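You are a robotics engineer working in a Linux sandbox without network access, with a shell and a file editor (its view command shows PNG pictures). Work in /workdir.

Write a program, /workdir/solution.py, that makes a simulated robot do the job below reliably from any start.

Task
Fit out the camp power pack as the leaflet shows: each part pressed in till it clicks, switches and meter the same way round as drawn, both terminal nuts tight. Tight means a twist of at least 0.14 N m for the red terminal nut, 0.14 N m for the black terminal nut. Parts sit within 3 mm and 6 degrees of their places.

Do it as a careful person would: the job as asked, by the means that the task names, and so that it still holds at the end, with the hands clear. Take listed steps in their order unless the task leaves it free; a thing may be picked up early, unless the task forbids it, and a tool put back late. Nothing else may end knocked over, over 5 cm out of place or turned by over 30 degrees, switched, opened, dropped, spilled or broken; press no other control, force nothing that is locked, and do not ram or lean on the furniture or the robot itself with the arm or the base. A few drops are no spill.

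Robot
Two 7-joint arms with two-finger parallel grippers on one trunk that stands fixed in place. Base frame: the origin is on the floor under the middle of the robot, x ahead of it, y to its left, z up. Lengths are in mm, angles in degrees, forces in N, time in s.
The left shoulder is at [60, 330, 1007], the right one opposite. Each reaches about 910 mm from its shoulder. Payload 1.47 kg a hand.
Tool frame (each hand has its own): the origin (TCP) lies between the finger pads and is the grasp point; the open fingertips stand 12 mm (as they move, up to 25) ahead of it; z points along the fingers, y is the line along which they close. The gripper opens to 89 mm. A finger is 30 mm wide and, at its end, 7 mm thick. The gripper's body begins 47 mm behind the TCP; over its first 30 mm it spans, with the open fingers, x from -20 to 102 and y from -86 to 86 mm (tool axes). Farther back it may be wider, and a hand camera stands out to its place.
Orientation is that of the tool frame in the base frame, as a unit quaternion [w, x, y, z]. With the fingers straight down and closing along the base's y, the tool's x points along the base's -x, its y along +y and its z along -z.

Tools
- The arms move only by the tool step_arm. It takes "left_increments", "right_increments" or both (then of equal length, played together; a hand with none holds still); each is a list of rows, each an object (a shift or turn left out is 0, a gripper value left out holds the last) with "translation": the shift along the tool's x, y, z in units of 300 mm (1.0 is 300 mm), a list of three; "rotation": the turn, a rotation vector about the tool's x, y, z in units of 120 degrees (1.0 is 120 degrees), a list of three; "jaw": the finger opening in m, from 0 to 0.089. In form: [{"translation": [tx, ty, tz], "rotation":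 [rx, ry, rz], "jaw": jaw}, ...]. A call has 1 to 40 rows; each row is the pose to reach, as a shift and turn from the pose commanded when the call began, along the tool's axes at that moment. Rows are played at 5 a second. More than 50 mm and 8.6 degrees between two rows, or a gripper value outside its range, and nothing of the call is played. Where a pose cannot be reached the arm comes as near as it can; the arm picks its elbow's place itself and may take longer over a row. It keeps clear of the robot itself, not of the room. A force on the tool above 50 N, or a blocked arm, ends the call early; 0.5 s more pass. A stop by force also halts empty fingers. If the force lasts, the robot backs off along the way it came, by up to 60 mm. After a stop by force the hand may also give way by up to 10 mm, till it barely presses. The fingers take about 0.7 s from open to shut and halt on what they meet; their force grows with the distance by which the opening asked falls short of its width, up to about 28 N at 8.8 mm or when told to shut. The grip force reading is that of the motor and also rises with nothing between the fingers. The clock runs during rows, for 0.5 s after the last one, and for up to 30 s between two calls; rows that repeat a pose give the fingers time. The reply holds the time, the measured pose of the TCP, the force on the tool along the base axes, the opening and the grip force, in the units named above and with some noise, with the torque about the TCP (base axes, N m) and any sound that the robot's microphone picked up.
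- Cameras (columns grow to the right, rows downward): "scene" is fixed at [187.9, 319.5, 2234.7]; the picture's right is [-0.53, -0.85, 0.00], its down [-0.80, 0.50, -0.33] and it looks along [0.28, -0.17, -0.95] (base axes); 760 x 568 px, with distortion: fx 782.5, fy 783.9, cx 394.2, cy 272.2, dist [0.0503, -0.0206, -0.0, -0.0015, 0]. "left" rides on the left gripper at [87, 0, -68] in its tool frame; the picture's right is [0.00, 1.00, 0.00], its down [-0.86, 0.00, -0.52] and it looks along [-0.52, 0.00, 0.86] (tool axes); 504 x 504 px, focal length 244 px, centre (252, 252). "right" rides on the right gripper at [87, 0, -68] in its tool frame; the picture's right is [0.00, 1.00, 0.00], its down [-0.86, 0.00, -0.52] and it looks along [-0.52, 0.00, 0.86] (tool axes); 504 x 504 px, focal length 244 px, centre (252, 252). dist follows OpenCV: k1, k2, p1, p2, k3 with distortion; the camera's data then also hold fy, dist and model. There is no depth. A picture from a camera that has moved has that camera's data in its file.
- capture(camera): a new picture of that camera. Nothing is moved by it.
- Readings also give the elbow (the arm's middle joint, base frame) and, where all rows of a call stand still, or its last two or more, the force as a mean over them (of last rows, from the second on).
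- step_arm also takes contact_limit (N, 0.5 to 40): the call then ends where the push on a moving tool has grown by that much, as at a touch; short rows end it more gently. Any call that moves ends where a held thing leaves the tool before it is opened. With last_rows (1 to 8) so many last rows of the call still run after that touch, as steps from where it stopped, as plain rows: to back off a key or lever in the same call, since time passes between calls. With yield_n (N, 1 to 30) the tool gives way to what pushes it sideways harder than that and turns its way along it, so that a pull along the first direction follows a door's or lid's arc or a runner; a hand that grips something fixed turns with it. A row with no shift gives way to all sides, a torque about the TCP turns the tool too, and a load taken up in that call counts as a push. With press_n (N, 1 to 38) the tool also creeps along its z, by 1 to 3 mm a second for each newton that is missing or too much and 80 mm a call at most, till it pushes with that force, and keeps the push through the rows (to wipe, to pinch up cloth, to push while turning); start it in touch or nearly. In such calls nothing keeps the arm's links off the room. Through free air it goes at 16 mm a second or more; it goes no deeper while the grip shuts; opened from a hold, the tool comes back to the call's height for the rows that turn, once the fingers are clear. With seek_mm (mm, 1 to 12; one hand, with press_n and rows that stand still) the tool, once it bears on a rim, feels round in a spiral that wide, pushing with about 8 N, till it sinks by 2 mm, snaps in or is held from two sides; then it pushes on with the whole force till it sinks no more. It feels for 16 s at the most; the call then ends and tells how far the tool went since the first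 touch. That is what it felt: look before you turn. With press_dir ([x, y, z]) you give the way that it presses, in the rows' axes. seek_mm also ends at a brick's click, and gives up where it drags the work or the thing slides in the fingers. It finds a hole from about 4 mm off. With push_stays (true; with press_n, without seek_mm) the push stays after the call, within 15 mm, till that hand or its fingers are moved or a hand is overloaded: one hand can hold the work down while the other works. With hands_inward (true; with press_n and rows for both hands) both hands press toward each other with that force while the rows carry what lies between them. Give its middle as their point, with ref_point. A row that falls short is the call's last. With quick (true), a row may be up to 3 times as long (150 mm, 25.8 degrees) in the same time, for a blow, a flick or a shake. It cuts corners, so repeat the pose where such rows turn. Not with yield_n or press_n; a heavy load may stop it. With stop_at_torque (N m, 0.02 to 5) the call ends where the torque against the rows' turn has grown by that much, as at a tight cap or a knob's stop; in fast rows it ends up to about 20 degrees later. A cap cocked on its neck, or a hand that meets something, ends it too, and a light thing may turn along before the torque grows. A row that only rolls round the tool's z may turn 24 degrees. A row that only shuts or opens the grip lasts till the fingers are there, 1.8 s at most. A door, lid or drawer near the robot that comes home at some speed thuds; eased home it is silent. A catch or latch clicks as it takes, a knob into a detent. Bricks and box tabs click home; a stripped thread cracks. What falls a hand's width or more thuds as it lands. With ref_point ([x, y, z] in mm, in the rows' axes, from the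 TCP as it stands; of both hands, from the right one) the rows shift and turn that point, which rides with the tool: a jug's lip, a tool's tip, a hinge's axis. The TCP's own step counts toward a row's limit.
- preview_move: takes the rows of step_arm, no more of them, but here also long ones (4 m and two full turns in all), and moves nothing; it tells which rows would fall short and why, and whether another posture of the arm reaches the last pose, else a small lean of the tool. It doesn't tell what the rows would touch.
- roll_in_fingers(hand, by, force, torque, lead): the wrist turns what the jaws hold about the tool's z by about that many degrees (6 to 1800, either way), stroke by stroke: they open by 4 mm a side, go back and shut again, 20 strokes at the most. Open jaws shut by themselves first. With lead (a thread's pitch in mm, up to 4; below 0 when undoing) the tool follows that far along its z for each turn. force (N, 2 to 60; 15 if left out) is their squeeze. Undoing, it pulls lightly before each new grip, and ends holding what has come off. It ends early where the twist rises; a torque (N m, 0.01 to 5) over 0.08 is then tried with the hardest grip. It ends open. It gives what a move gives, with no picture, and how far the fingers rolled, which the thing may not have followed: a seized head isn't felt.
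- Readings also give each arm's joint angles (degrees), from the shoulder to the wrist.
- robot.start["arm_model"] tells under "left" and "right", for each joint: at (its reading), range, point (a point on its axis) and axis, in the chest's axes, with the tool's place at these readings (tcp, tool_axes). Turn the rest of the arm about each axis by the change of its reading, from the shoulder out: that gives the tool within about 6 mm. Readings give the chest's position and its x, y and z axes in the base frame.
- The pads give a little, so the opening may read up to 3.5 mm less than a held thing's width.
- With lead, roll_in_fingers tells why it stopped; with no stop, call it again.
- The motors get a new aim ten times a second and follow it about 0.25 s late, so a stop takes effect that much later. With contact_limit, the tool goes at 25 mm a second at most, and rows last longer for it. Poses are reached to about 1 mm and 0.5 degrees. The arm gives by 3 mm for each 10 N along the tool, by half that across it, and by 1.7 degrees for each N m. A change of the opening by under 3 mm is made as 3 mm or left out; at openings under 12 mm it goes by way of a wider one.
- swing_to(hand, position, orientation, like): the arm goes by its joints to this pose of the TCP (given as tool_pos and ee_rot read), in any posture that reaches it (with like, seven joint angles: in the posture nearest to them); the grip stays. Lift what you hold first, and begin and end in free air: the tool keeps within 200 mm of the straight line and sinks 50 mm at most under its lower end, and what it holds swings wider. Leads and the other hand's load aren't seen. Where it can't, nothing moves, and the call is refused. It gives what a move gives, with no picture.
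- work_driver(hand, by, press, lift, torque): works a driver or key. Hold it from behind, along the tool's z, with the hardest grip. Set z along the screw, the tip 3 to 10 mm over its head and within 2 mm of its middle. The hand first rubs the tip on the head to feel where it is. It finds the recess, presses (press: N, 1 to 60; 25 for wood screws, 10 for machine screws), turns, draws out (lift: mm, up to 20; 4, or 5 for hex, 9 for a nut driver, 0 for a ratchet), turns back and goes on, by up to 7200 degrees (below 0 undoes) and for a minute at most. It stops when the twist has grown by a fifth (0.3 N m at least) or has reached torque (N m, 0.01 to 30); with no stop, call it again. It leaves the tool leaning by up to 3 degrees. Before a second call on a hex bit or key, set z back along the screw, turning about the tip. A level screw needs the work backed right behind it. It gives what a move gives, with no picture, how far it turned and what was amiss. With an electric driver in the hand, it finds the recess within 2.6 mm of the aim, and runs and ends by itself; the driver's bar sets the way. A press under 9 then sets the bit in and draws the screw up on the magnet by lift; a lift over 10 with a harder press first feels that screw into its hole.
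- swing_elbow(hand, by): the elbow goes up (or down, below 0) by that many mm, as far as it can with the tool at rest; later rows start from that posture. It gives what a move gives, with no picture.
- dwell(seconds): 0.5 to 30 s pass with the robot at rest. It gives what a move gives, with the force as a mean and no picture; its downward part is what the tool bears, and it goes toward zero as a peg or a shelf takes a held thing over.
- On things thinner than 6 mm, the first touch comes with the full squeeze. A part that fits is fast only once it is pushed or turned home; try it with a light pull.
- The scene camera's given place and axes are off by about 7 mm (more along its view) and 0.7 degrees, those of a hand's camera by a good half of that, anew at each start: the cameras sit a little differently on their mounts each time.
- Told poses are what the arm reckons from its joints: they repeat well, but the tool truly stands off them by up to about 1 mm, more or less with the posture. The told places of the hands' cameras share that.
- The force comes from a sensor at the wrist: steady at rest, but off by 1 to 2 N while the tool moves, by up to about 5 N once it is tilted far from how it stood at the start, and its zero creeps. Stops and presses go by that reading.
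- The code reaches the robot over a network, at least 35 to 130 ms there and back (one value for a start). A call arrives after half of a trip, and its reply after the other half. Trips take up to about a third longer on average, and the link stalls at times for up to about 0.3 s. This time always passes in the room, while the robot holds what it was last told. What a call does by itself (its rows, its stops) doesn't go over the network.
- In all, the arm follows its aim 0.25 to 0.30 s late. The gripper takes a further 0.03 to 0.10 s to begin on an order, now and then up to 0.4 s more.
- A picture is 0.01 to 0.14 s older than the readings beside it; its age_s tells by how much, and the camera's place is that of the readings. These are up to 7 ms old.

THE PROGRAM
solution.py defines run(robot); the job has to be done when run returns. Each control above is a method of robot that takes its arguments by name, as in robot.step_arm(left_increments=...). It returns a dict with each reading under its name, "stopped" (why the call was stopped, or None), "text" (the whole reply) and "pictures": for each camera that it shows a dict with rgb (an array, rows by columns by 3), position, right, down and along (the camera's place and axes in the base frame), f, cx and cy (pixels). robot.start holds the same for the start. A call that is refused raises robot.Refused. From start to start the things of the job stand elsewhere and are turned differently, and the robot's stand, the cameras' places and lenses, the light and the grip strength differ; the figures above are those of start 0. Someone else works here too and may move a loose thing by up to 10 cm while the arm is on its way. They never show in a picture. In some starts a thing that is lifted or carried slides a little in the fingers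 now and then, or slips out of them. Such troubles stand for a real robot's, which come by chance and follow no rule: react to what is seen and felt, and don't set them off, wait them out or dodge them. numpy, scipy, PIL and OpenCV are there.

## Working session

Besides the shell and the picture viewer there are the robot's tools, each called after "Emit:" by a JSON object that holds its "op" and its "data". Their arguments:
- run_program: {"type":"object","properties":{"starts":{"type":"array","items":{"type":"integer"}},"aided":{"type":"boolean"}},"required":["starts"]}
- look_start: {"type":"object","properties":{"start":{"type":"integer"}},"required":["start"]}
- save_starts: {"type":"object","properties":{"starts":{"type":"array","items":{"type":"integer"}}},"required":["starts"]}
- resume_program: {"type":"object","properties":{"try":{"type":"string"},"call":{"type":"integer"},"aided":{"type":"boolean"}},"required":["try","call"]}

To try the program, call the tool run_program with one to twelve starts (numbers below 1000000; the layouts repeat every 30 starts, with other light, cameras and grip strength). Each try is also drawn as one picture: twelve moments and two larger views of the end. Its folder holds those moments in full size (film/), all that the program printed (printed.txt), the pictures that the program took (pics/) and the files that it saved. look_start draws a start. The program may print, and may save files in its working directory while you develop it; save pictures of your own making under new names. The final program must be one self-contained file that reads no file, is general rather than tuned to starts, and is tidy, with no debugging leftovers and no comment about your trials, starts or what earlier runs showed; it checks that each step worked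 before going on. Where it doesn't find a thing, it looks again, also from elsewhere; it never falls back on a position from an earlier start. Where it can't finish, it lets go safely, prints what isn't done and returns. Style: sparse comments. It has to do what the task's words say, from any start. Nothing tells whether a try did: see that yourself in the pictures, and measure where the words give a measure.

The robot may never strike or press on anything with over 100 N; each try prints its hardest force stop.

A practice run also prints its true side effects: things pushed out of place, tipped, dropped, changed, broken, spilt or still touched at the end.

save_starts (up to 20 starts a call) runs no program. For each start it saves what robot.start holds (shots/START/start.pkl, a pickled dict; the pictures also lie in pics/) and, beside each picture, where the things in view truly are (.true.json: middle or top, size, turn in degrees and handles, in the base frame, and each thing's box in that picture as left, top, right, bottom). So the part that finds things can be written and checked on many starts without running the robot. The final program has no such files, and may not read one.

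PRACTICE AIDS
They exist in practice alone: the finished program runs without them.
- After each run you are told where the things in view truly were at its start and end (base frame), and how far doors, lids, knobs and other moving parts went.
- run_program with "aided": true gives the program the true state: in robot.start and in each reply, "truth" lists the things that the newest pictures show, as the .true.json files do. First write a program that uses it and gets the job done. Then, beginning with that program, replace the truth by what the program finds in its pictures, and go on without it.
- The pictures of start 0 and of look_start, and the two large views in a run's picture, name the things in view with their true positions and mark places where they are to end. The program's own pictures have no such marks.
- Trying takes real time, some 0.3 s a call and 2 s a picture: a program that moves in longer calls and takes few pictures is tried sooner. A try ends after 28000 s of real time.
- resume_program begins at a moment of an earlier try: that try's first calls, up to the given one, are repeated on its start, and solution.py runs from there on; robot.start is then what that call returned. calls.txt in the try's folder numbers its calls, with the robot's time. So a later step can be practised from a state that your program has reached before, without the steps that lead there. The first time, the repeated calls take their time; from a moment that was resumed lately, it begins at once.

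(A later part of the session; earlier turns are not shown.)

Emit:
{"op": "run_program", "data": {"starts": [12,13,14,15,16,17,18,19,20]}}

```text
start 12: the program ran to its end; ended at 89 s after 63 calls; force stops 0; side effects: none; picture: runs/019_start12/film.png
truly, at the start (base frame, mm): yellow blade fuse middle [428.0, 471.0, 744.0], turned -85.0 degrees; yellow blade fuse middle [445.0, 412.0, 744.0], turned 171.0 degrees; green blade fuse middle [430.0, 103.0, 744.0], turned -72.0 degrees; orange blade fuse middle [484.0, 236.0, 744.0], turned -90.0 degrees; red blade fuse middle [763.0, 495.0, 744.0], turned 7.0 degrees; blue blade fuse middle [504.0, 534.0, 744.0], turned 160.0 degrees; blue switch module middle [787.0, 16.0, 751.0], turned 164.0 degrees; yellow switch module middle [748.0, 121.0, 751.0], turned 170.0 degrees; green switch module middle [571.0, 584.0, 751.0], turned -1.0 degrees; red switch module middle [611.0, 297.0, 751.0], turned 66.0 degrees; lighter outlet middle [627.0, -232.0, 754.0], turned -126.0 degrees; lighter outlet middle [452.0, -269.0, 754.0], turned 67.0 degrees; usb outlet middle [486.0, -406.0, 754.0], turned -16.0 degrees; volt meter middle [441.0, -135.0, 754.0], turned 158.0 degrees; grey relay middle [716.0, -178.0, 754.0], turned 159.0 degrees; grey relay middle [737.0, -95.0, 754.0], turned -92.0 degrees
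truly, at the end (base frame, mm): yellow blade fuse middle [428.0, 471.0, 744.0], turned -85.0 degrees; yellow blade fuse middle [445.0, 412.0, 744.0], turned 171.0 degrees; green blade fuse middle [430.0, 103.0, 744.0], turned -72.0 degrees; orange blade fuse middle [484.0, 236.0, 744.0], turned -90.0 degrees; red blade fuse middle [763.0, 495.0, 744.0], turned 7.0 degrees; blue blade fuse middle [504.0, 534.0, 744.0], turned 160.0 degrees; blue switch module middle [787.0, 16.0, 751.0], turned 164.0 degrees; yellow switch module middle [748.0, 121.0, 751.0], turned 170.0 degrees; green switch module middle [571.0, 584.0, 751.0], turned -1.0 degrees; red switch module middle [611.0, 297.0, 751.0], turned 66.0 degrees; lighter outlet middle [627.0, -232.0, 754.0], turned -126.0 degrees; lighter outlet middle [452.0, -269.0, 754.0], turned 67.0 degrees; usb outlet middle [486.0, -406.0, 754.0], turned -16.0 degrees; volt meter middle [441.0, -135.0, 754.0], turned 158.0 degrees; grey relay middle [716.0, -178.0, 754.0], turned 159.0 degrees; grey relay middle [737.0, -95.0, 754.0], turned -92.0 degrees
real time 98

start 13: the program ran to its end; ended at 79 s after 62 calls; force stops 0; side effects: none; picture: runs/019_start13/film.png
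truly, at the start (base frame, mm): yellow blade fuse middle [682.0, 462.0, 744.0], turned -72.0 degrees; yellow blade fuse middle [553.0, 214.0, 744.0], turned -82.0 degrees; green blade fuse middle [710.0, 549.0, 744.0], turned -43.0 degrees; orange blade fuse middle [562.0, 564.0, 744.0], turned 3.0 degrees; red blade fuse middle [505.0, 305.0, 744.0], turned -9.0 degrees; blue blade fuse middle [560.0, 144.0, 744.0], turned 110.0 degrees; blue switch module middle [859.0, 62.0, 751.0], turned -27.0 degrees; yellow switch module middle [525.0, 406.0, 751.0], turned -54.0 degrees; green switch module middle [674.0, 303.0, 751.0], turned 140.0 degrees; red switch module middle [542.0, 325.0, 751.0], turned -18.0 degrees; lighter outlet middle [511.0, -138.0, 754.0], turned -167.0 degrees; lighter outlet middle [750.0, -181.0, 754.0], turned 104.0 degrees; usb outlet middle [570.0, -430.0, 754.0], turned -102.0 degrees; volt meter middle [579.0, -169.0, 754.0], turned 3.0 degrees; grey relay middle [609.0, -242.0, 754.0], turned 110.0 degrees; grey relay middle [856.0, -32.0, 754.0], turned -145.0 degrees
truly, at the end (base frame, mm): yellow blade fuse middle [682.0, 462.0, 744.0], turned -72.0 degrees; yellow blade fuse middle [553.0, 214.0, 744.0], turned -82.0 degrees; green blade fuse middle [710.0, 549.0, 744.0], turned -43.0 degrees; orange blade fuse middle [562.0, 564.0, 744.0], turned 3.0 degrees; red blade fuse middle [505.0, 305.0, 744.0], turned -9.0 degrees; blue blade fuse middle [560.0, 144.0, 744.0], turned 110.0 degrees; blue switch module middle [859.0, 62.0, 751.0], turned -27.0 degrees; yellow switch module middle [525.0, 406.0, 751.0], turned -54.0 degrees; green switch module middle [674.0, 303.0, 751.0], turned 140.0 degrees; red switch module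 middle [542.0, 325.0, 751.0], turned -18.0 degrees; lighter outlet middle [511.0, -138.0, 754.0], turned -167.0 degrees; lighter outlet middle [750.0, -181.0, 754.0], turned 104.0 degrees; usb outlet middle [570.0, -430.0, 754.0], turned -102.0 degrees; volt meter middle [579.0, -169.0, 754.0], turned 3.0 degrees; grey relay middle [609.0, -242.0, 754.0], turned 110.0 degrees; grey relay middle [856.0, -32.0, 754.0], turned -145.0 degrees
real time 84

start 14: the program ran to its end; ended at 94 s after 63 calls; force stops 0; side effects: none; picture: runs/019_start14/film.png
truly, at the start (base frame, mm): yellow blade fuse middle [560.0, 94.0, 744.0], turned -91.0 degrees; yellow blade fuse middle [268.0, 349.0, 744.0], turned -150.0 degrees; green blade fuse middle [314.0, -24.0, 744.0], turned 26.0 degrees; orange blade fuse middle [376.0, 377.0, 744.0], turned 116.0 degrees; red blade fuse middle [550.0, 289.0, 744.0], turned -86.0 degrees; blue blade fuse middle [303.0, 77.0, 744.0], turned 92.0 degrees; blue switch module middle [259.0, 174.0, 751.0], turned -5.0 degrees; yellow switch module middle [486.0, 359.0, 751.0], turned -149.0 degrees; green switch module middle [636.0, -24.0, 751.0], turned 87.0 degrees; red switch module middle [594.0, 172.0, 751.0], turned 138.0 degrees; lighter outlet middle [308.0, -256.0, 754.0], turned -121.0 degrees; lighter outlet middle [617.0, -118.0, 754.0], turned 91.0 degrees; usb outlet middle [286.0, -441.0, 754.0], turned -28.0 degrees; volt meter middle [304.0, -188.0, 754.0], turned 57.0 degrees; grey relay middle [400.0, -488.0, 754.0], turned 23.0 degrees; grey relay middle [592.0, -403.0, 754.0], turned 21.0 degrees
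truly, at the end (base frame, mm): yellow blade fuse middle [560.0, 94.0, 744.0], turned -91.0 degrees; yellow blade fuse middle [268.0, 349.0, 744.0], turned -150.0 degrees; green blade fuse middle [314.0, -24.0, 744.0], turned 26.0 degrees; orange blade fuse middle [376.0, 377.0, 744.0], turned 116.0 degrees; red blade fuse middle [550.0, 289.0, 744.0], turned -86.0 degrees; blue blade fuse middle [303.0, 77.0, 744.0], turned 92.0 degrees; blue switch module middle [259.0, 174.0, 751.0], turned -5.0 degrees; yellow switch module middle [486.0, 359.0, 751.0], turned -149.0 degrees; green switch module middle [636.0, -24.0, 751.0], turned 87.0 degrees; red switch module middle [594.0, 172.0, 751.0], turned 138.0 degrees; lighter outlet middle [308.0, -256.0, 754.0], turned -121.0 degrees; lighter outlet middle [617.0, -118.0, 754.0], turned 91.0 degrees; usb outlet middle [286.0, -441.0, 754.0], turned -28.0 degrees; volt meter middle [304.0, -188.0, 754.0], turned 57.0 degrees; grey relay middle [400.0, -488.0, 754.0], turned 23.0 degrees; grey relay middle [592.0, -403.0, 754.0], turned 21.0 degrees
real time 101

start 15: the program ran to its end; ended at 83 s after 62 calls; force stops 0; side effects: none; picture: runs/019_start15/film.png
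truly, at the start (base frame, mm): yellow blade fuse middle [538.0, 72.0, 744.0], turned -27.0 degrees; yellow blade fuse middle [872.0, 337.0, 744.0], turned -113.0 degrees; green blade fuse middle [863.0, 72.0, 744.0], turned -111.0 degrees; orange blade fuse middle [803.0, 590.0, 744.0], turned 79.0 degrees; red blade fuse middle [558.0, 202.0, 744.0], turned 42.0 degrees; blue blade fuse middle [648.0, 289.0, 744.0], turned 111.0 degrees; blue switch module middle [597.0, 537.0, 751.0], turned 45.0 degrees; yellow switch module middle [665.0, 469.0, 751.0], turned -173.0 degrees; green switch module middle [536.0, 273.0, 751.0], turned 100.0 degrees; red switch module middle [834.0, 425.0, 751.0], turned 53.0 degrees; lighter outlet middle [629.0, -184.0, 754.0], turned -126.0 degrees; lighter outlet middle [541.0, -95.0, 754.0], turned 128.0 degrees; usb outlet middle [576.0, -336.0, 754.0], turned -99.0 degrees; volt meter middle [532.0, 13.0, 754.0], turned -88.0 degrees; grey relay middle [635.0, -468.0, 754.0], turned -14.0 degrees; grey relay middle [725.0, -161.0, 754.0], turned 115.0 degrees
truly, at the end (base frame, mm): yellow blade fuse middle [538.0, 72.0, 744.0], turned -27.0 degrees; yellow blade fuse middle [872.0, 337.0, 744.0], turned -113.0 degrees; green blade fuse middle [863.0, 72.0, 744.0], turned -111.0 degrees; orange blade fuse middle [803.0, 590.0, 744.0], turned 79.0 degrees; red blade fuse middle [558.0, 202.0, 744.0], turned 42.0 degrees; blue blade fuse middle [648.0, 289.0, 744.0], turned 111.0 degrees; blue switch module middle [597.0, 537.0, 751.0], turned 45.0 degrees; yellow switch module middle [665.0, 469.0, 751.0], turned -173.0 degrees; green switch module middle [536.0, 273.0, 751.0], turned 100.0 degrees; red switch module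 middle [834.0, 425.0, 751.0], turned 53.0 degrees; lighter outlet middle [629.0, -184.0, 754.0], turned -126.0 degrees; lighter outlet middle [541.0, -95.0, 754.0], turned 128.0 degrees; usb outlet middle [576.0, -336.0, 754.0], turned -99.0 degrees; volt meter middle [532.0, 13.0, 754.0], turned -88.0 degrees; grey relay middle [635.0, -468.0, 754.0], turned -14.0 degrees; grey relay middle [725.0, -161.0, 754.0], turned 115.0 degrees
real time 91

start 16: the program ran to its end; ended at 88 s after 64 calls; force stops 0; side effects: none; picture: runs/019_start16/film.png
truly, at the start (base frame, mm): yellow blade fuse middle [481.0, 228.0, 744.0], turned -12.0 degrees; yellow blade fuse middle [723.0, 373.0, 744.0], turned -45.0 degrees; green blade fuse middle [663.0, 360.0, 744.0], turned 92.0 degrees; orange blade fuse middle [631.0, 120.0, 744.0], turned 83.0 degrees; red blade fuse middle [495.0, 55.0, 744.0], turned 106.0 degrees; blue blade fuse middle [629.0, 211.0, 744.0], turned 156.0 degrees; blue switch module middle [584.0, 424.0, 751.0], turned -144.0 degrees; yellow switch module middle [646.0, 450.0, 751.0], turned 144.0 degrees; green switch module middle [497.0, -12.0, 751.0], turned -69.0 degrees; red switch module middle [479.0, 117.0, 751.0], turned -90.0 degrees; lighter outlet middle [718.0, -304.0, 754.0], turned 82.0 degrees; lighter outlet middle [610.0, -523.0, 754.0], turned 151.0 degrees; usb outlet middle [619.0, -362.0, 754.0], turned 102.0 degrees; volt meter middle [742.0, -599.0, 754.0], turned 69.0 degrees; grey relay middle [721.0, -403.0, 754.0], turned -98.0 degrees; grey relay middle [663.0, -433.0, 754.0], turned 9.0 degrees
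truly, at the end (base frame, mm): yellow blade fuse middle [481.0, 228.0, 744.0], turned -12.0 degrees; yellow blade fuse middle [723.0, 373.0, 744.0], turned -45.0 degrees; green blade fuse middle [663.0, 360.0, 744.0], turned 92.0 degrees; orange blade fuse middle [631.0, 120.0, 744.0], turned 83.0 degrees; red blade fuse middle [495.0, 55.0, 744.0], turned 106.0 degrees; blue blade fuse middle [629.0, 211.0, 744.0], turned 156.0 degrees; blue switch module middle [584.0, 424.0, 751.0], turned -144.0 degrees; yellow switch module middle [646.0, 450.0, 751.0], turned 144.0 degrees; green switch module middle [497.0, -12.0, 751.0], turned -69.0 degrees; red switch module middle [479.0, 117.0, 751.0], turned -90.0 degrees; lighter outlet middle [718.0, -304.0, 754.0], turned 82.0 degrees; lighter outlet middle [610.0, -523.0, 754.0], turned 151.0 degrees; usb outlet middle [619.0, -362.0, 754.0], turned 102.0 degrees; volt meter middle [742.0, -599.0, 754.0], turned 69.0 degrees; grey relay middle [721.0, -403.0, 754.0], turned -98.0 degrees; grey relay middle [663.0, -433.0, 754.0], turned 9.0 degrees
real time 93

start 17: the program ran to its end; ended at 96 s after 63 calls; force stops 0; side effects: none; picture: runs/019_start17/film.png
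truly, at the start (base frame, mm): yellow blade fuse middle [264.0, -49.0, 744.0], turned 52.0 degrees; yellow blade fuse middle [234.0, 132.0, 744.0], turned 143.0 degrees; green blade fuse middle [542.0, 238.0, 744.0], turned -159.0 degrees; orange blade fuse middle [237.0, 283.0, 744.0], turned -5.0 degrees; red blade fuse middle [569.0, 48.0, 744.0], turned 125.0 degrees; blue blade fuse middle [296.0, 443.0, 744.0], turned -165.0 degrees; blue switch module middle [419.0, 298.0, 751.0], turned 80.0 degrees; yellow switch module middle [241.0, 74.0, 751.0], turned 116.0 degrees; green switch module middle [521.0, 455.0, 751.0], turned 127.0 degrees; red switch module middle [410.0, 444.0, 751.0], turned 34.0 degrees; lighter outlet middle [588.0, -449.0, 754.0], turned 129.0 degrees; lighter outlet middle [463.0, -353.0, 754.0], turned -163.0 degrees; usb outlet middle [282.0, -459.0, 754.0], turned -103.0 degrees; volt meter middle [230.0, 14.0, 754.0], turned 12.0 degrees; grey relay middle [480.0, -259.0, 754.0], turned 125.0 degrees; grey relay middle [390.0, -274.0, 754.0], turned -167.0 degrees
truly, at the end (base frame, mm): yellow blade fuse middle [264.0, -49.0, 744.0], turned 52.0 degrees; yellow blade fuse middle [234.0, 132.0, 744.0], turned 143.0 degrees; green blade fuse middle [542.0, 238.0, 744.0], turned -159.0 degrees; orange blade fuse middle [237.0, 283.0, 744.0], turned -5.0 degrees; red blade fuse middle [569.0, 48.0, 744.0], turned 125.0 degrees; blue blade fuse middle [296.0, 443.0, 744.0], turned -165.0 degrees; blue switch module middle [419.0, 298.0, 751.0], turned 80.0 degrees; yellow switch module middle [241.0, 74.0, 751.0], turned 116.0 degrees; green switch module middle [521.0, 455.0, 751.0], turned 127.0 degrees; red switch module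 middle [410.0, 444.0, 751.0], turned 34.0 degrees; lighter outlet middle [588.0, -449.0, 754.0], turned 129.0 degrees; lighter outlet middle [463.0, -353.0, 754.0], turned -163.0 degrees; usb outlet middle [282.0, -459.0, 754.0], turned -103.0 degrees; volt meter middle [230.0, 14.0, 754.0], turned 12.0 degrees; grey relay middle [480.0, -259.0, 754.0], turned 125.0 degrees; grey relay middle [390.0, -274.0, 754.0], turned -167.0 degrees
real time 100

start 18: the program ran to its end; ended at 95 s after 63 calls; force stops 0; side effects: none; picture: runs/019_start18/film.png
truly, at the start (base frame, mm): yellow blade fuse middle [624.0, 361.0, 744.0], turned 16.0 degrees; yellow blade fuse middle [346.0, 215.0, 744.0], turned 160.0 degrees; green blade fuse middle [392.0, 354.0, 744.0], turned -120.0 degrees; orange blade fuse middle [718.0, 394.0, 744.0], turned -139.0 degrees; red blade fuse middle [720.0, 272.0, 744.0], turned 170.0 degrees; blue blade fuse middle [517.0, 306.0, 744.0], turned 102.0 degrees; blue switch module middle [551.0, 446.0, 751.0], turned -123.0 degrees; yellow switch module middle [423.0, 614.0, 751.0], turned 47.0 degrees; green switch module middle [404.0, 145.0, 751.0], turned 61.0 degrees; red switch module middle [483.0, 626.0, 751.0], turned -39.0 degrees; lighter outlet middle [391.0, 80.0, 754.0], turned -149.0 degrees; lighter outlet middle [660.0, -100.0, 754.0], turned 28.0 degrees; usb outlet middle [731.0, -271.0, 754.0], turned 80.0 degrees; volt meter middle [499.0, -403.0, 754.0], turned 94.0 degrees; grey relay middle [554.0, -192.0, 754.0], turned 121.0 degrees; grey relay middle [481.0, -254.0, 754.0], turned -151.0 degrees
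truly, at the end (base frame, mm): yellow blade fuse middle [624.0, 361.0, 744.0], turned 16.0 degrees; yellow blade fuse middle [346.0, 215.0, 744.0], turned 160.0 degrees; green blade fuse middle [392.0, 354.0, 744.0], turned -120.0 degrees; orange blade fuse middle [718.0, 394.0, 744.0], turned -139.0 degrees; red blade fuse middle [720.0, 272.0, 744.0], turned 170.0 degrees; blue blade fuse middle [517.0, 306.0, 744.0], turned 102.0 degrees; blue switch module middle [551.0, 446.0, 751.0], turned -123.0 degrees; yellow switch module middle [423.0, 614.0, 751.0], turned 47.0 degrees; green switch module middle [404.0, 145.0, 751.0], turned 61.0 degrees; red switch module middle [483.0, 626.0, 751.0], turned -39.0 degrees; lighter outlet middle [391.0, 80.0, 754.0], turned -149.0 degrees; lighter outlet middle [660.0, -100.0, 754.0], turned 28.0 degrees; usb outlet middle [731.0, -271.0, 754.0], turned 80.0 degrees; volt meter middle [499.0, -403.0, 754.0], turned 94.0 degrees; grey relay middle [554.0, -192.0, 754.0], turned 121.0 degrees; grey relay middle [481.0, -254.0, 754.0], turned -151.0 degrees
real time 96

start 19: the program ran to its end; ended at 90 s after 63 calls; force stops 0; side effects: none; picture: runs/019_start19/film.png
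truly, at the start (base frame, mm): yellow blade fuse middle [269.0, 201.0, 744.0], turned 71.0 degrees; yellow blade fuse middle [433.0, 411.0, 744.0], turned -1.0 degrees; green blade fuse middle [233.0, 482.0, 744.0], turned 94.0 degrees; orange blade fuse middle [520.0, 249.0, 744.0], turned 27.0 degrees; red blade fuse middle [367.0, 290.0, 744.0], turned -20.0 degrees; blue blade fuse middle [565.0, 367.0, 744.0], turned -62.0 degrees; blue switch module middle [225.0, 395.0, 751.0], turned 69.0 degrees; yellow switch module middle [558.0, 303.0, 751.0], turned -49.0 degrees; green switch module middle [557.0, 102.0, 751.0], turned 23.0 degrees; red switch module middle [231.0, 319.0, 751.0], turned 32.0 degrees; lighter outlet middle [280.0, -418.0, 754.0], turned -140.0 degrees; lighter outlet middle [303.0, -284.0, 754.0], turned -170.0 degrees; usb outlet middle [230.0, -90.0, 754.0], turned -54.0 degrees; volt meter middle [621.0, -207.0, 754.0], turned 164.0 degrees; grey relay middle [562.0, 21.0, 754.0], turned 55.0 degrees; grey relay middle [241.0, -300.0, 754.0], turned -33.0 degrees
truly, at the end (base frame, mm): yellow blade fuse middle [269.0, 201.0, 744.0], turned 71.0 degrees; yellow blade fuse middle [433.0, 411.0, 744.0], turned -1.0 degrees; green blade fuse middle [233.0, 482.0, 744.0], turned 94.0 degrees; orange blade fuse middle [520.0, 249.0, 744.0], turned 27.0 degrees; red blade fuse middle [367.0, 290.0, 744.0], turned -20.0 degrees; blue blade fuse middle [565.0, 367.0, 744.0], turned -62.0 degrees; blue switch module middle [225.0, 395.0, 751.0], turned 69.0 degrees; yellow switch module middle [558.0, 303.0, 751.0], turned -49.0 degrees; green switch module middle [557.0, 102.0, 751.0], turned 23.0 degrees; red switch module middle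 [231.0, 319.0, 751.0], turned 32.0 degrees; lighter outlet middle [280.0, -418.0, 754.0], turned -140.0 degrees; lighter outlet middle [303.0, -284.0, 754.0], turned -170.0 degrees; usb outlet middle [230.0, -90.0, 754.0], turned -54.0 degrees; volt meter middle [621.0, -207.0, 754.0], turned 164.0 degrees; grey relay middle [562.0, 21.0, 754.0], turned 55.0 degrees; grey relay middle [241.0, -300.0, 754.0], turned -33.0 degrees
real time 96

start 20: the program ran to its end; ended at 88 s after 63 calls; force stops 0; side effects: none; picture: runs/019_start20/film.png
truly, at the start (base frame, mm): yellow blade fuse middle [446.0, 218.0, 744.0], turned -62.0 degrees; yellow blade fuse middle [750.0, 373.0, 744.0], turned -72.0 degrees; green blade fuse middle [402.0, 160.0, 744.0], turned 63.0 degrees; orange blade fuse middle [457.0, 122.0, 744.0], turned 8.0 degrees; red blade fuse middle [579.0, 257.0, 744.0], turned -175.0 degrees; blue blade fuse middle [563.0, 323.0, 744.0], turned 8.0 degrees; blue switch module middle [462.0, 59.0, 751.0], turned -70.0 degrees; yellow switch module middle [417.0, 409.0, 751.0], turned 111.0 degrees; green switch module middle [570.0, 473.0, 751.0], turned 74.0 degrees; red switch module middle [591.0, 555.0, 751.0], turned -114.0 degrees; lighter outlet middle [461.0, -155.0, 754.0], turned 121.0 degrees; lighter outlet middle [456.0, -369.0, 754.0], turned 41.0 degrees; usb outlet middle [462.0, -252.0, 754.0], turned -163.0 degrees; volt meter middle [418.0, -1.0, 754.0], turned 65.0 degrees; grey relay middle [607.0, -180.0, 754.0], turned 32.0 degrees; grey relay middle [555.0, -262.0, 754.0], turned 128.0 degrees
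truly, at the end (base frame, mm): yellow blade fuse middle [446.0, 218.0, 744.0], turned -62.0 degrees; yellow blade fuse middle [750.0, 373.0, 744.0], turned -72.0 degrees; green blade fuse middle [402.0, 160.0, 744.0], turned 63.0 degrees; orange blade fuse middle [457.0, 122.0, 744.0], turned 8.0 degrees; red blade fuse middle [579.0, 257.0, 744.0], turned -175.0 degrees; blue blade fuse middle [563.0, 323.0, 744.0], turned 8.0 degrees; blue switch module middle [462.0, 59.0, 751.0], turned -70.0 degrees; yellow switch module middle [417.0, 409.0, 751.0], turned 111.0 degrees; green switch module middle [570.0, 473.0, 751.0], turned 74.0 degrees; red switch module middle [591.0, 555.0, 751.0], turned -114.0 degrees; lighter outlet middle [461.0, -155.0, 754.0], turned 121.0 degrees; lighter outlet middle [456.0, -369.0, 754.0], turned 41.0 degrees; usb outlet middle [462.0, -252.0, 754.0], turned -163.0 degrees; volt meter middle [418.0, -1.0, 754.0], turned 65.0 degrees; grey relay middle [607.0, -180.0, 754.0], turned 32.0 degrees; grey relay middle [555.0, -262.0, 754.0], turned 128.0 degrees
real time 91
```

```bash
cd /workdir; ls; ls src dev dev/worlds runs | head -150; wc -l src/*.py dev/*.py
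```

```text
dev
pics
runs
shots
solution.py
src
start0
dev:
build.py
cal2.pkl
dims.py
dims2.py
dims3.py
ex1.py
ex2.py
ex3.py
geo.py
lib0.py
log.py
off.py
ortho.py
packmeas.py
packmeas2.py
packs.pkl
pics.py
sheet.py
t_arm.py
t_cal.py
t_grasp.py
t_margin.py
t_pack.py
t_plan.py
t_show.py
t_stock.py
t_table.py
t_why.py
tr.sh
worlds
x_base.py
x_e1.py
x_e2.py
x_e3.py
x_e4.py
x_phys.py
x_survey.py

dev/worlds:
0.pkl
1.pkl
10.pkl
11.pkl
2.pkl
3.pkl
4.pkl
5.pkl
6.pkl
7.pkl
8.pkl
9.pkl

runs:
003_start2
004_start0
005_start1
006_start1
007_start0
007_start1
007_start13
007_start2
007_start21
007_start4
008_start0
008_start1
008_start13
008_start21
009_start1
010_start1
011_start1
012_start1
013_start1
014_start1
015_start1
016_start1
017_start1
018_start0
018_start1
018_start10
018_start11
018_start2
018_start3
018_start4
018_start5
018_start6
018_start7
018_start8
018_start9
019_start12
019_start13
019_start14
019_start15
019_start16
019_start17
019_start18
019_start19
019_start20

src:
a_geom.py
b_models.py
c_view.py
d_arm.py
e_find.py
e_stock.py
f_grasp.py
g_world.py
h_move.py
i_plan.py
   249 src/a_geom.py
   101 src/b_models.py
   174 src/c_view.py
   173 src/d_arm.py
   101 src/e_find.py
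   190 src/e_stock.py
    82 src/f_grasp.py
    76 src/g_world.py
   136 src/h_move.py
   247 src/i_plan.py
     8 dev/build.py
    55 dev/dims.py
    29 dev/dims2.py
    21 dev/dims3.py
    25 dev/ex1.py
    30 dev/ex2.py
    28 dev/ex3.py
    17 dev/geo.py
    90 dev/lib0.py
    41 dev/log.py
    80 dev/off.py
     8 dev/ortho.py
    72 dev/packmeas.py
    72 dev/packmeas2.py
    11 dev/pics.py
     7 dev/sheet.py
    19 dev/t_arm.py
    10 dev/t_cal.py
    10 dev/t_grasp.py
    14 dev/t_margin.py
    13 dev/t_pack.py
    24 dev/t_plan.py
     9 dev/t_show.py
     9 dev/t_stock.py
     9 dev/t_table.py
    27 dev/t_why.py
    98 dev/x_base.py
    27 dev/x_e1.py
    32 dev/x_e2.py
    63 dev/x_e3.py
    48 dev/x_e4.py
   179 dev/x_phys.py
    27 dev/x_survey.py
  2741 total
```

```bash
cd /workdir; cat src/a_geom.py src/b_models.py
```

```text
"""Fits out the camp power pack: nuts, outlets, meter, switches, relays, fuses, cover, key."""
import functools
import itertools

import cv2
import numpy as np
from numpy.lib.stride_tricks import sliding_window_view
from scipy import ndimage
from scipy.spatial import ConvexHull
from scipy.spatial.transform import Rotation

HANDS = ("left", "right")
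EX, EY, EZ = np.eye(3)


# ---------------------------------------------------------------- geometry

def unit(v):
    v = np.asarray(v, float)
    return v / (np.linalg.norm(v, axis=-1, keepdims=True) + 1e-12)


def rotvec(w):
    return cv2.Rodrigues(np.asarray(w, float))[0]


def rot(axis, degrees):
    return rotvec(unit(axis) * np.radians(degrees))


def turn_of(R):
    """Rotation vector of R in degrees."""
    return Rotation.from_matrix(R).as_rotvec(degrees=True)


def angle(a, b):
    return float(np.degrees(np.arccos(np.clip(unit(a) @ unit(b), -1, 1))))


def heading(v):
    return float(np.degrees(np.arctan2(v[1], v[0])))


def wrap(a):
    return (a + 180.0) % 360.0 - 180.0


def ramp(x, zero, one):
    return np.clip((x - zero) / (one - zero), 0, 1)


def square(centre, count, cell):
    """A level grid of points, `count` cells to each side of its centre."""
    steps = np.arange(-count, count + 1) * cell
    return np.stack(np.meshgrid(steps, steps, 0.0), -1)[:, :, 0] + centre


def pose(R=None, p=(0, 0, 0)):
    T = np.eye(4)
    if R is not None:
        T[:3, :3] = R
    T[:3, 3] = p
    return T


def shift(x=0.0, y=0.0, z=0.0):
    return pose(None, (x, y, z))


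def inv(T):
    return pose(T[:3, :3].T, -T[:3, :3].T @ T[:3, 3])


def apply(T, P):
    return np.asarray(P, float) @ T[:3, :3].T + T[:3, 3]


def gap(A, B):
    """Distance and angle between two poses."""
    cos = (np.trace(A[:3, :3].T @ B[:3, :3]) - 1) / 2
    return float(np.linalg.norm(A[:3, 3] - B[:3, 3])), float(np.degrees(np.arccos(np.clip(cos, -1, 1))))


def blend(A, B, t):
    w = turn_of(A[:3, :3].T @ B[:3, :3])
    return pose(A[:3, :3] @ rotvec(np.radians(w) * t), A[:3, 3] + (B[:3, 3] - A[:3, 3]) * t)


def tool_axes(side, tilt=0.0):
    """Fingers down, the camera toward the heading `side`; a positive tilt raises the camera."""
    return rot(EZ, side) @ np.diag([1.0, -1.0, -1.0]) @ rot(EY, tilt)


def corners(lo, hi):
    return np.array(list(itertools.product(*zip(lo, hi))), float)


# A block is a 5 x 3 array: three axes, the centre and the half sizes.

def block(lo, hi, grow=0.0):
    lo, hi = np.asarray(lo, float), np.asarray(hi, float)
    return np.vstack([np.eye(3), (lo + hi) / 2, np.abs(hi - lo) / 2 + grow])


def moved(blocks, T):
    """Blocks (K, 5, 3) at one pose or at each of N poses."""
    T = np.asarray(T)[..., None, :, :]
    out = blocks @ np.swapaxes(T[..., :3, :3], -1, -2)
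    out[..., 3, :] += T[..., :3, 3]
    out[..., 4, :] = blocks[..., 4, :]
    return out


def block_corners(blocks):
    signs = corners(-np.ones(3), np.ones(3))
    return blocks[..., None, 3, :] + (signs * blocks[..., None, 4, :]) @ blocks[..., :3, :]


def first_hit(blocks, origin, directions):
    """Ray parameter at which each ray first enters one of the blocks."""
    start = np.einsum("kij,kj->ki", blocks[:, :3], origin - blocks[:, 3])
    slope = np.einsum("kij,nj->nki", blocks[:, :3], directions) + 1e-9
    ends = np.array([(sign * blocks[:, 4] - start) / slope for sign in (1, -1)])
    first, last = ends.min(0).max(2), ends.max(0).min(2)
    return np.where((first < last) & (first > 0), first, np.inf).min(1)


def clearance(groups, obstacles, far=60.0):
    """Lower bound of the distance from each group of blocks (N, K, 5, 3) to the obstacles."""
    out = np.full(len(groups), far)
    radius = np.linalg.norm(groups[:, :, 4], axis=-1)
    local = np.einsum("mij,nkmj->nkmi", obstacles[:, :3], groups[:, :, None, 3] - obstacles[:, 3])
    outside = np.linalg.norm(np.maximum(np.abs(local) - obstacles[:, 4], 0), axis=-1)
    n, k, m = np.nonzero(outside - radius[..., None] < far)
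    a, b = groups[n, k], obstacles[m]
    R = a[:, :3] @ b[:, :3].transpose(0, 2, 1)
    size, ha, hb = np.abs(R), a[:, 4, :, None], b[:, None, 4]
    t = a[:, :3] @ (b[:, 3] - a[:, 3])[..., None]
    by_a = np.abs(t) - ha - (size * hb).sum(2, keepdims=True)
    by_b = np.abs((t * R).sum(1, keepdims=True)) - hb - (size * ha).sum(1, keepdims=True)
    i, j = [1, 2, 0], [2, 0, 1]
    by_edges = (np.abs(t[:, j] * R[:, i] - t[:, i] * R[:, j]) - ha[:, i] * size[:, j] - ha[:, j] * size[:, i]
                - hb[..., i] * size[..., j] - hb[..., j] * size[..., i])
    by_edges = np.where(size < 0.999, by_edges / np.sqrt(np.maximum(1 - R ** 2, 1e-6)), -np.inf)
    np.minimum.at(out, n, np.maximum(np.maximum(by_a.max((1, 2)), by_b.max((1, 2))), by_edges.max((1, 2))))
    return out


# ---------------------------------------------------------------- shapes

class Solid:
    """A convex solid lofted through rings of points; a single ring is a flat mark."""

    def __init__(self, rings, colour, smooth=False):
        rings = np.asarray(rings, float)
        self.colour, self.flat, self.round = colour, len(rings) == 1, smooth
        if self.flat:
            rings = np.array([rings[0], rings[0] + 0.04 * EZ])
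        self.points = rings.reshape(-1, 3)
        count, n = rings.shape[:2]
        after = np.roll(rings, -1, 1)
        sides = unit(np.cross(after[:-1] - rings[:-1], rings[1:] - rings[:-1]))
        normals = np.vstack([sides.reshape(-1, 3), -EZ, EZ])
        anchors = np.vstack([rings[:-1].reshape(-1, 3), rings[0, 0], rings[-1, 0]])
        self.planes = np.c_[normals, (normals * anchors).sum(1)]
        bands = np.concatenate([np.tile(-EZ, (1, n, 1)), sides, np.tile(EZ, (1, n, 1))])
        edges = []
        for k in range(1 if self.flat else 0, count):
            outer = np.tile(-EZ, (n, 1)) if self.flat else bands[k]
            sharp = np.full(n, float(k in (0, count - 1) or not smooth))
            edges.append(np.c_[rings[k], after[k], outer, bands[k + 1], sharp])
        for k in range(0 if self.flat else count - 1):
            sharp = np.full(n, float(not smooth))
            edges.append(np.c_[rings[k], rings[k + 1], sides[k], np.roll(sides[k], 1, 0), sharp])
        self.edges = np.vstack(edges)
        self.lo, self.hi = self.points.min(0), self.points.max(0)

    def blocks(self):
        whole = block(self.lo, self.hi)
        if not self.round:
            return whole[None]
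        return np.array([np.vstack([rot(EZ, turn), whole[3], whole[4] * (1, 0.4, 1)]) for turn in (0, 45, 90, 135)])

    def tint(self, paint):
        return paint if self.colour == "paint" else self.colour

    def entry(self, origin, directions):
        """Ray parameter at which each ray enters the solid, infinite where it misses."""
        out = np.full(len(directions), np.inf)
        to = (self.lo + self.hi) / 2 - origin
        near = to @ to - (unit(directions) @ to) ** 2 <= np.sum((self.hi - self.lo) ** 2) / 4
        if near.any():
            slope = directions[near] @ self.planes[:, :3].T
            slope[np.abs(slope) < 1e-9] = 1e-9
            t = (self.planes[:, 3] - self.planes[:, :3] @ origin) / slope
            first = np.where(slope < 0, t, -np.inf).max(1)
            last = np.where(slope > 0, t, np.inf).min(1)
            out[near] = np.where((first < last) & (first > 0), first, np.inf)
        return out


def levels(z, chamfer):
    if np.isscalar(z):
        return [(z, 0.0)]
    low, high = chamfer
    steps = [(z[0], low), (z[0] + low, 0.0), (z[1] - high, 0.0), (z[1], high)]
    return steps[0 if low else 1:4 if high else 3]


def box(sx, sy, z, colour, at=(0, 0), chamfer=(0, 0)):
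    signs = np.array([(1, 1), (-1, 1), (-1, -1), (1, -1)])
    return Solid([np.c_[signs * (sx / 2 - c, sy / 2 - c) + at, np.full(4, h)]
                  for h, c in levels(z, chamfer)], colour)


def disc(d, z, colour, at=(0, 0), chamfer=(0, 0), n=32):
    a = np.arange(n) * 2 * np.pi / n
    ring = np.c_[np.cos(a), np.sin(a)] * (1 + np.pi ** 2 / (3 * n * n))
    return Solid([np.c_[ring * (d / 2 - c) + at, np.full(n, h)] for h, c in levels(z, chamfer)],
                 colour, smooth=True)


class Shape:
    """Solids with sample points along their edges."""

    def __init__(self, solids, spacing=1.6):
        self.solids = solids
        self.points = np.vstack([s.points for s in solids])
        self.lo, self.hi = self.points.min(0), self.points.max(0)
        self.middle = (self.lo + self.hi) / 2
        self.blocks = np.concatenate([s.blocks() for s in solids if not s.flat])
        self.edges = np.vstack([s.edges for s in solids])
        owner = np.concatenate([np.full(len(s.edges), i) for i, s in enumerate(solids)])
        a, b = self.edges[:, 0:3], self.edges[:, 3:6]
        length = np.linalg.norm(b - a, axis=1)
        counts = np.where(length < 2.0, length > 1.9, np.maximum(1, length // spacing)).astype(int)
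        counts[(length < 2.0) & (np.abs(b - a)[:, 2] < 1e-6) & (np.arange(len(a)) % 2 == 0)] = 1
        self.edge = np.repeat(np.arange(len(a)), counts)
        t = np.concatenate([(np.arange(c) + 1) / (c + 1) for c in counts])
        self.sample = a[self.edge] + (b - a)[self.edge] * t[:, None]
        self.tangent = unit(b - a)[self.edge]
        self.faces = self.edges[self.edge, 6:12].reshape(-1, 2, 3)
        self.sharp = self.edges[self.edge, 12] > 0
        self.owner = owner[self.edge]

    def cast(self, origin, directions):
        t = np.array([s.entry(origin, directions) for s in self.solids])
        first = t.min(0)
        return first, np.where(np.isfinite(first), t.argmin(0), -1)


# ---------------------------------------------------------------- the kit

TABLE, PACK_HEIGHT = 740.0, 85.0

# Colours as multiples of the table's; "paint" stands for the colour of the single part.
COLOURS = {name: np.array(rgb) for name, rgb in dict(
    table=(1, 1, 1), face=(0.85, 0.85, 0.9), black=(0.33, 0.33, 0.35), white=(1.4, 1.4, 1.4),
    grey=(1.1, 1.1, 1.1), red=(1.25, 0.42, 0.38), green=(0.38, 0.87, 0.47), blue=(0.52, 0.73, 1.1),
    yellow=(1.4, 1.25, 0.4), orange=(1.4, 0.85, 0.4), wood=(1.15, 0.97, 0.7), hole=(0.42, 0.28, 0.24),
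    glass=(0.55, 0.52, 0.52), brass=(1.3, 1.1, 0.35), clear=(0.95, 1.0, 1.05), case=(0.8, 0.38, 0.22), paper=(1.3, 1.28, 1.28)).items()}


class Kind:
    """A kind of thing, its z axis as when fitted.

    `downs`: rough directions that may point down at rest. `turns`: how many ways round look
    alike (0: any). `foot` and `head`: the solid to grip at either end, and the height that
    the pads must stay under or over. `sink`: depth of its lower end under the pack's face.
    """

    def __init__(self, name, solids, downs, turns, foot=None, head=None, sink=0.0):
        self.name, self.shape, self.turns = name, Shape(solids), turns
        self.foot, self.head, self.sink = foot, head, sink
        facets = ConvexHull(self.shape.points).equations
        self.rests = []
        for down in downs:
            facet = facets[np.argmax(facets[:, :3] @ unit(down))]
            R = Rotation.align_vectors([-EZ], [facet[:3]])[0].as_matrix()
            middle = R @ self.shape.middle
            self.rests.append(pose(R, (-middle[0], -middle[1], -facet[3])))
        self.usual = sum(abs(rest[2, 0]) > 0.9 for rest in self.rests[:2]) if abs(self.rests[0][2, 0]) > 0.9 else 1
        self.radius = float(np.linalg.norm(self.shape.points - self.shape.middle, axis=1).max())
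        self.ways = [(k, yaw) for k, rest in enumerate(self.rests)
                     for yaw in np.arange(0, 360 / (turns or 360) if abs(rest[2, 2]) > 0.99 else 360,
                                          15 if self.radius < 50 else 5)]


def outlet(name, turns, marks):
    solids = [disc(28, (0, 17), "paint", chamfer=(1.2, 0)), disc(36, (17, 29), "paint", chamfer=(0, 1))]
    return Kind(name, solids + marks, [-EZ, (1, 0, -0.25), EZ], turns, (0, 15.0), (1, 19.0), 16.5)


NUT = Kind("nut", [disc(28, (0, 18), "paint"), disc(10.5, 18, "hole")],
           [-EZ, EX], 0, (0, 15.0), (0, 4.0), -5.0)
LIGHTER = outlet("lighter outlet", 0, [disc(23.2, 29, "white"), disc(20.7, 29.05, "black")])
USB = outlet("USB outlet", 2, [box(11.6, 4, 29, "black", (0, y)) for y in (-5, 5)])
METER = outlet("volt meter", 1, [box(24, 11, 29, "glass", (0, 4.8))])
SWITCH = Kind("switch", [box(18, 26, (0, 17), "black", chamfer=(1.2, 0)), box(24, 32, (17, 26), "black"),
                         box(17, 24, (26, 29.5), "paint"), box(10, 3.5, 29.5, "white", (0, 7.5))],
              [(1, 0, -0.19), (-1, 0, -0.19), -EZ, (0, 1, -0.19), (0, -1, -0.19), EZ],
              1, (0, 15.0), (1, 18.7), 16.0)
RELAY = Kind("relay", [box(22, 22, (0, 12), "black", chamfer=(1.2, 0)), box(28, 28, (12, 37), "paint")],
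             [EX, -EZ, EZ], 4, (1, 22.0), (1, 26.0), 11.6)
FUSE = Kind("fuse", [box(9, 29, (12, 34), "paint", chamfer=(1.3, 0))]
            + [box(0.9, 8, (0, 12), "white", (0, y)) for y in (-8, 8)],
            [EX, EY, EZ], 2, (0, 21.5), (0, 25.0), 18.0)
COVER = Kind("cover", [box(190, 42, (0, 24), "paint")], [-EZ], 2, (0, 6.0), (0, 10.0))
KEY = Kind("key", [disc(14, (0, 17), "paint", chamfer=(1.2, 0)), disc(24, (17, 21), "paint"),
                   box(33.5, 7.6, (21, 41), "paint", chamfer=(0.8, 0.8))],
           [(0, 1, 0.4), EX, EZ, -EZ], 2, (0, 15.0), (2, 25.0), 17.0)
RACK = Kind("rack", [box(240, 56, (0, 22), "paint")]
            + [box(11, 31, 22, "hole", (x, 0)) for x in range(-100, 101, 40)], [-EZ], 2)
BLOCK = Kind("block", [box(50, 50, (0, 24), "paint"), disc(16, 24, "hole")], [-EZ], 4)

# The leaflet's steps in order: kind, colour, and place on the pack's face.
STEPS = ([(NUT, "red", 75, 68), (NUT, "black", 135, 68), (LIGHTER, "black", -130, 68),
          (LIGHTER, "black", -80, 68), (USB, "blue", -30, 68), (METER, "white", 20, 68)]
         + [(SWITCH, c, -130 + 45 * k, 6) for k, c in enumerate(("blue", "yellow", "green", "red"))]
         + [(RELAY, "grey", 60, 6), (RELAY, "grey", 115, 6)]
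         + [(FUSE, c, -130 + 31 * k, -62)
            for k, c in enumerate(("yellow", "yellow", "green", "orange", "red", "blue"))]
         + [(COVER, "clear", -52.5, -62), (KEY, "red", 115, -62)])


def pack_shape():
    """The empty pack; its origin is the middle of its face, x runs along the rows."""
    solids = [box(320, 200, (-PACK_HEIGHT, 0), "face")]
    solids += [disc(6, 0, "white", (x, y)) for x in (-154.4, 154.4) for y in (-94.2, 94.2)]
    solids += [box(195, 3, (0, 5), "black", (-52.5, -62 + y)) for y in (-23.6, 23.6)]
    solids += [box(3, 44.2, (0, 5), "black", (-52.5 + x, -62)) for x in (-96, 96)]
    for kind, colour, x, y in STEPS:
        if kind is NUT:
            solids += [disc(28, (0, 5), colour, (x, y)), disc(8, (5, 17), "brass", (x, y), (0, 1))]
        elif kind is SWITCH:
            solids += [box(18.7, 26.7, 0, "hole", (x, y)), box(22, 5, 0, colour, (x, y - 21))]
        elif kind is RELAY:
            solids += [box(22.7, 22.7, 0, "black", (x, y))]
        elif kind is FUSE:
            solids += [box(9.65, 29.6, 0, "hole", (x, y)), box(6, 7, 0, colour, (x - 11, y - 32.7))]
        elif kind is not COVER:
            solids += [disc(14.7 if kind is KEY else 28.7, 0, "hole", (x, y))]
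    return Shape(solids, 2.5)


PACK = pack_shape()

# The leaflet on its stand; the origin is the middle of its lower edge.
LEAFLET = Shape([box(420, 297, (-3, 0), "paper", (0, 148.5))], 6.0)
LEAFLET_SLOPE = 60.0
```

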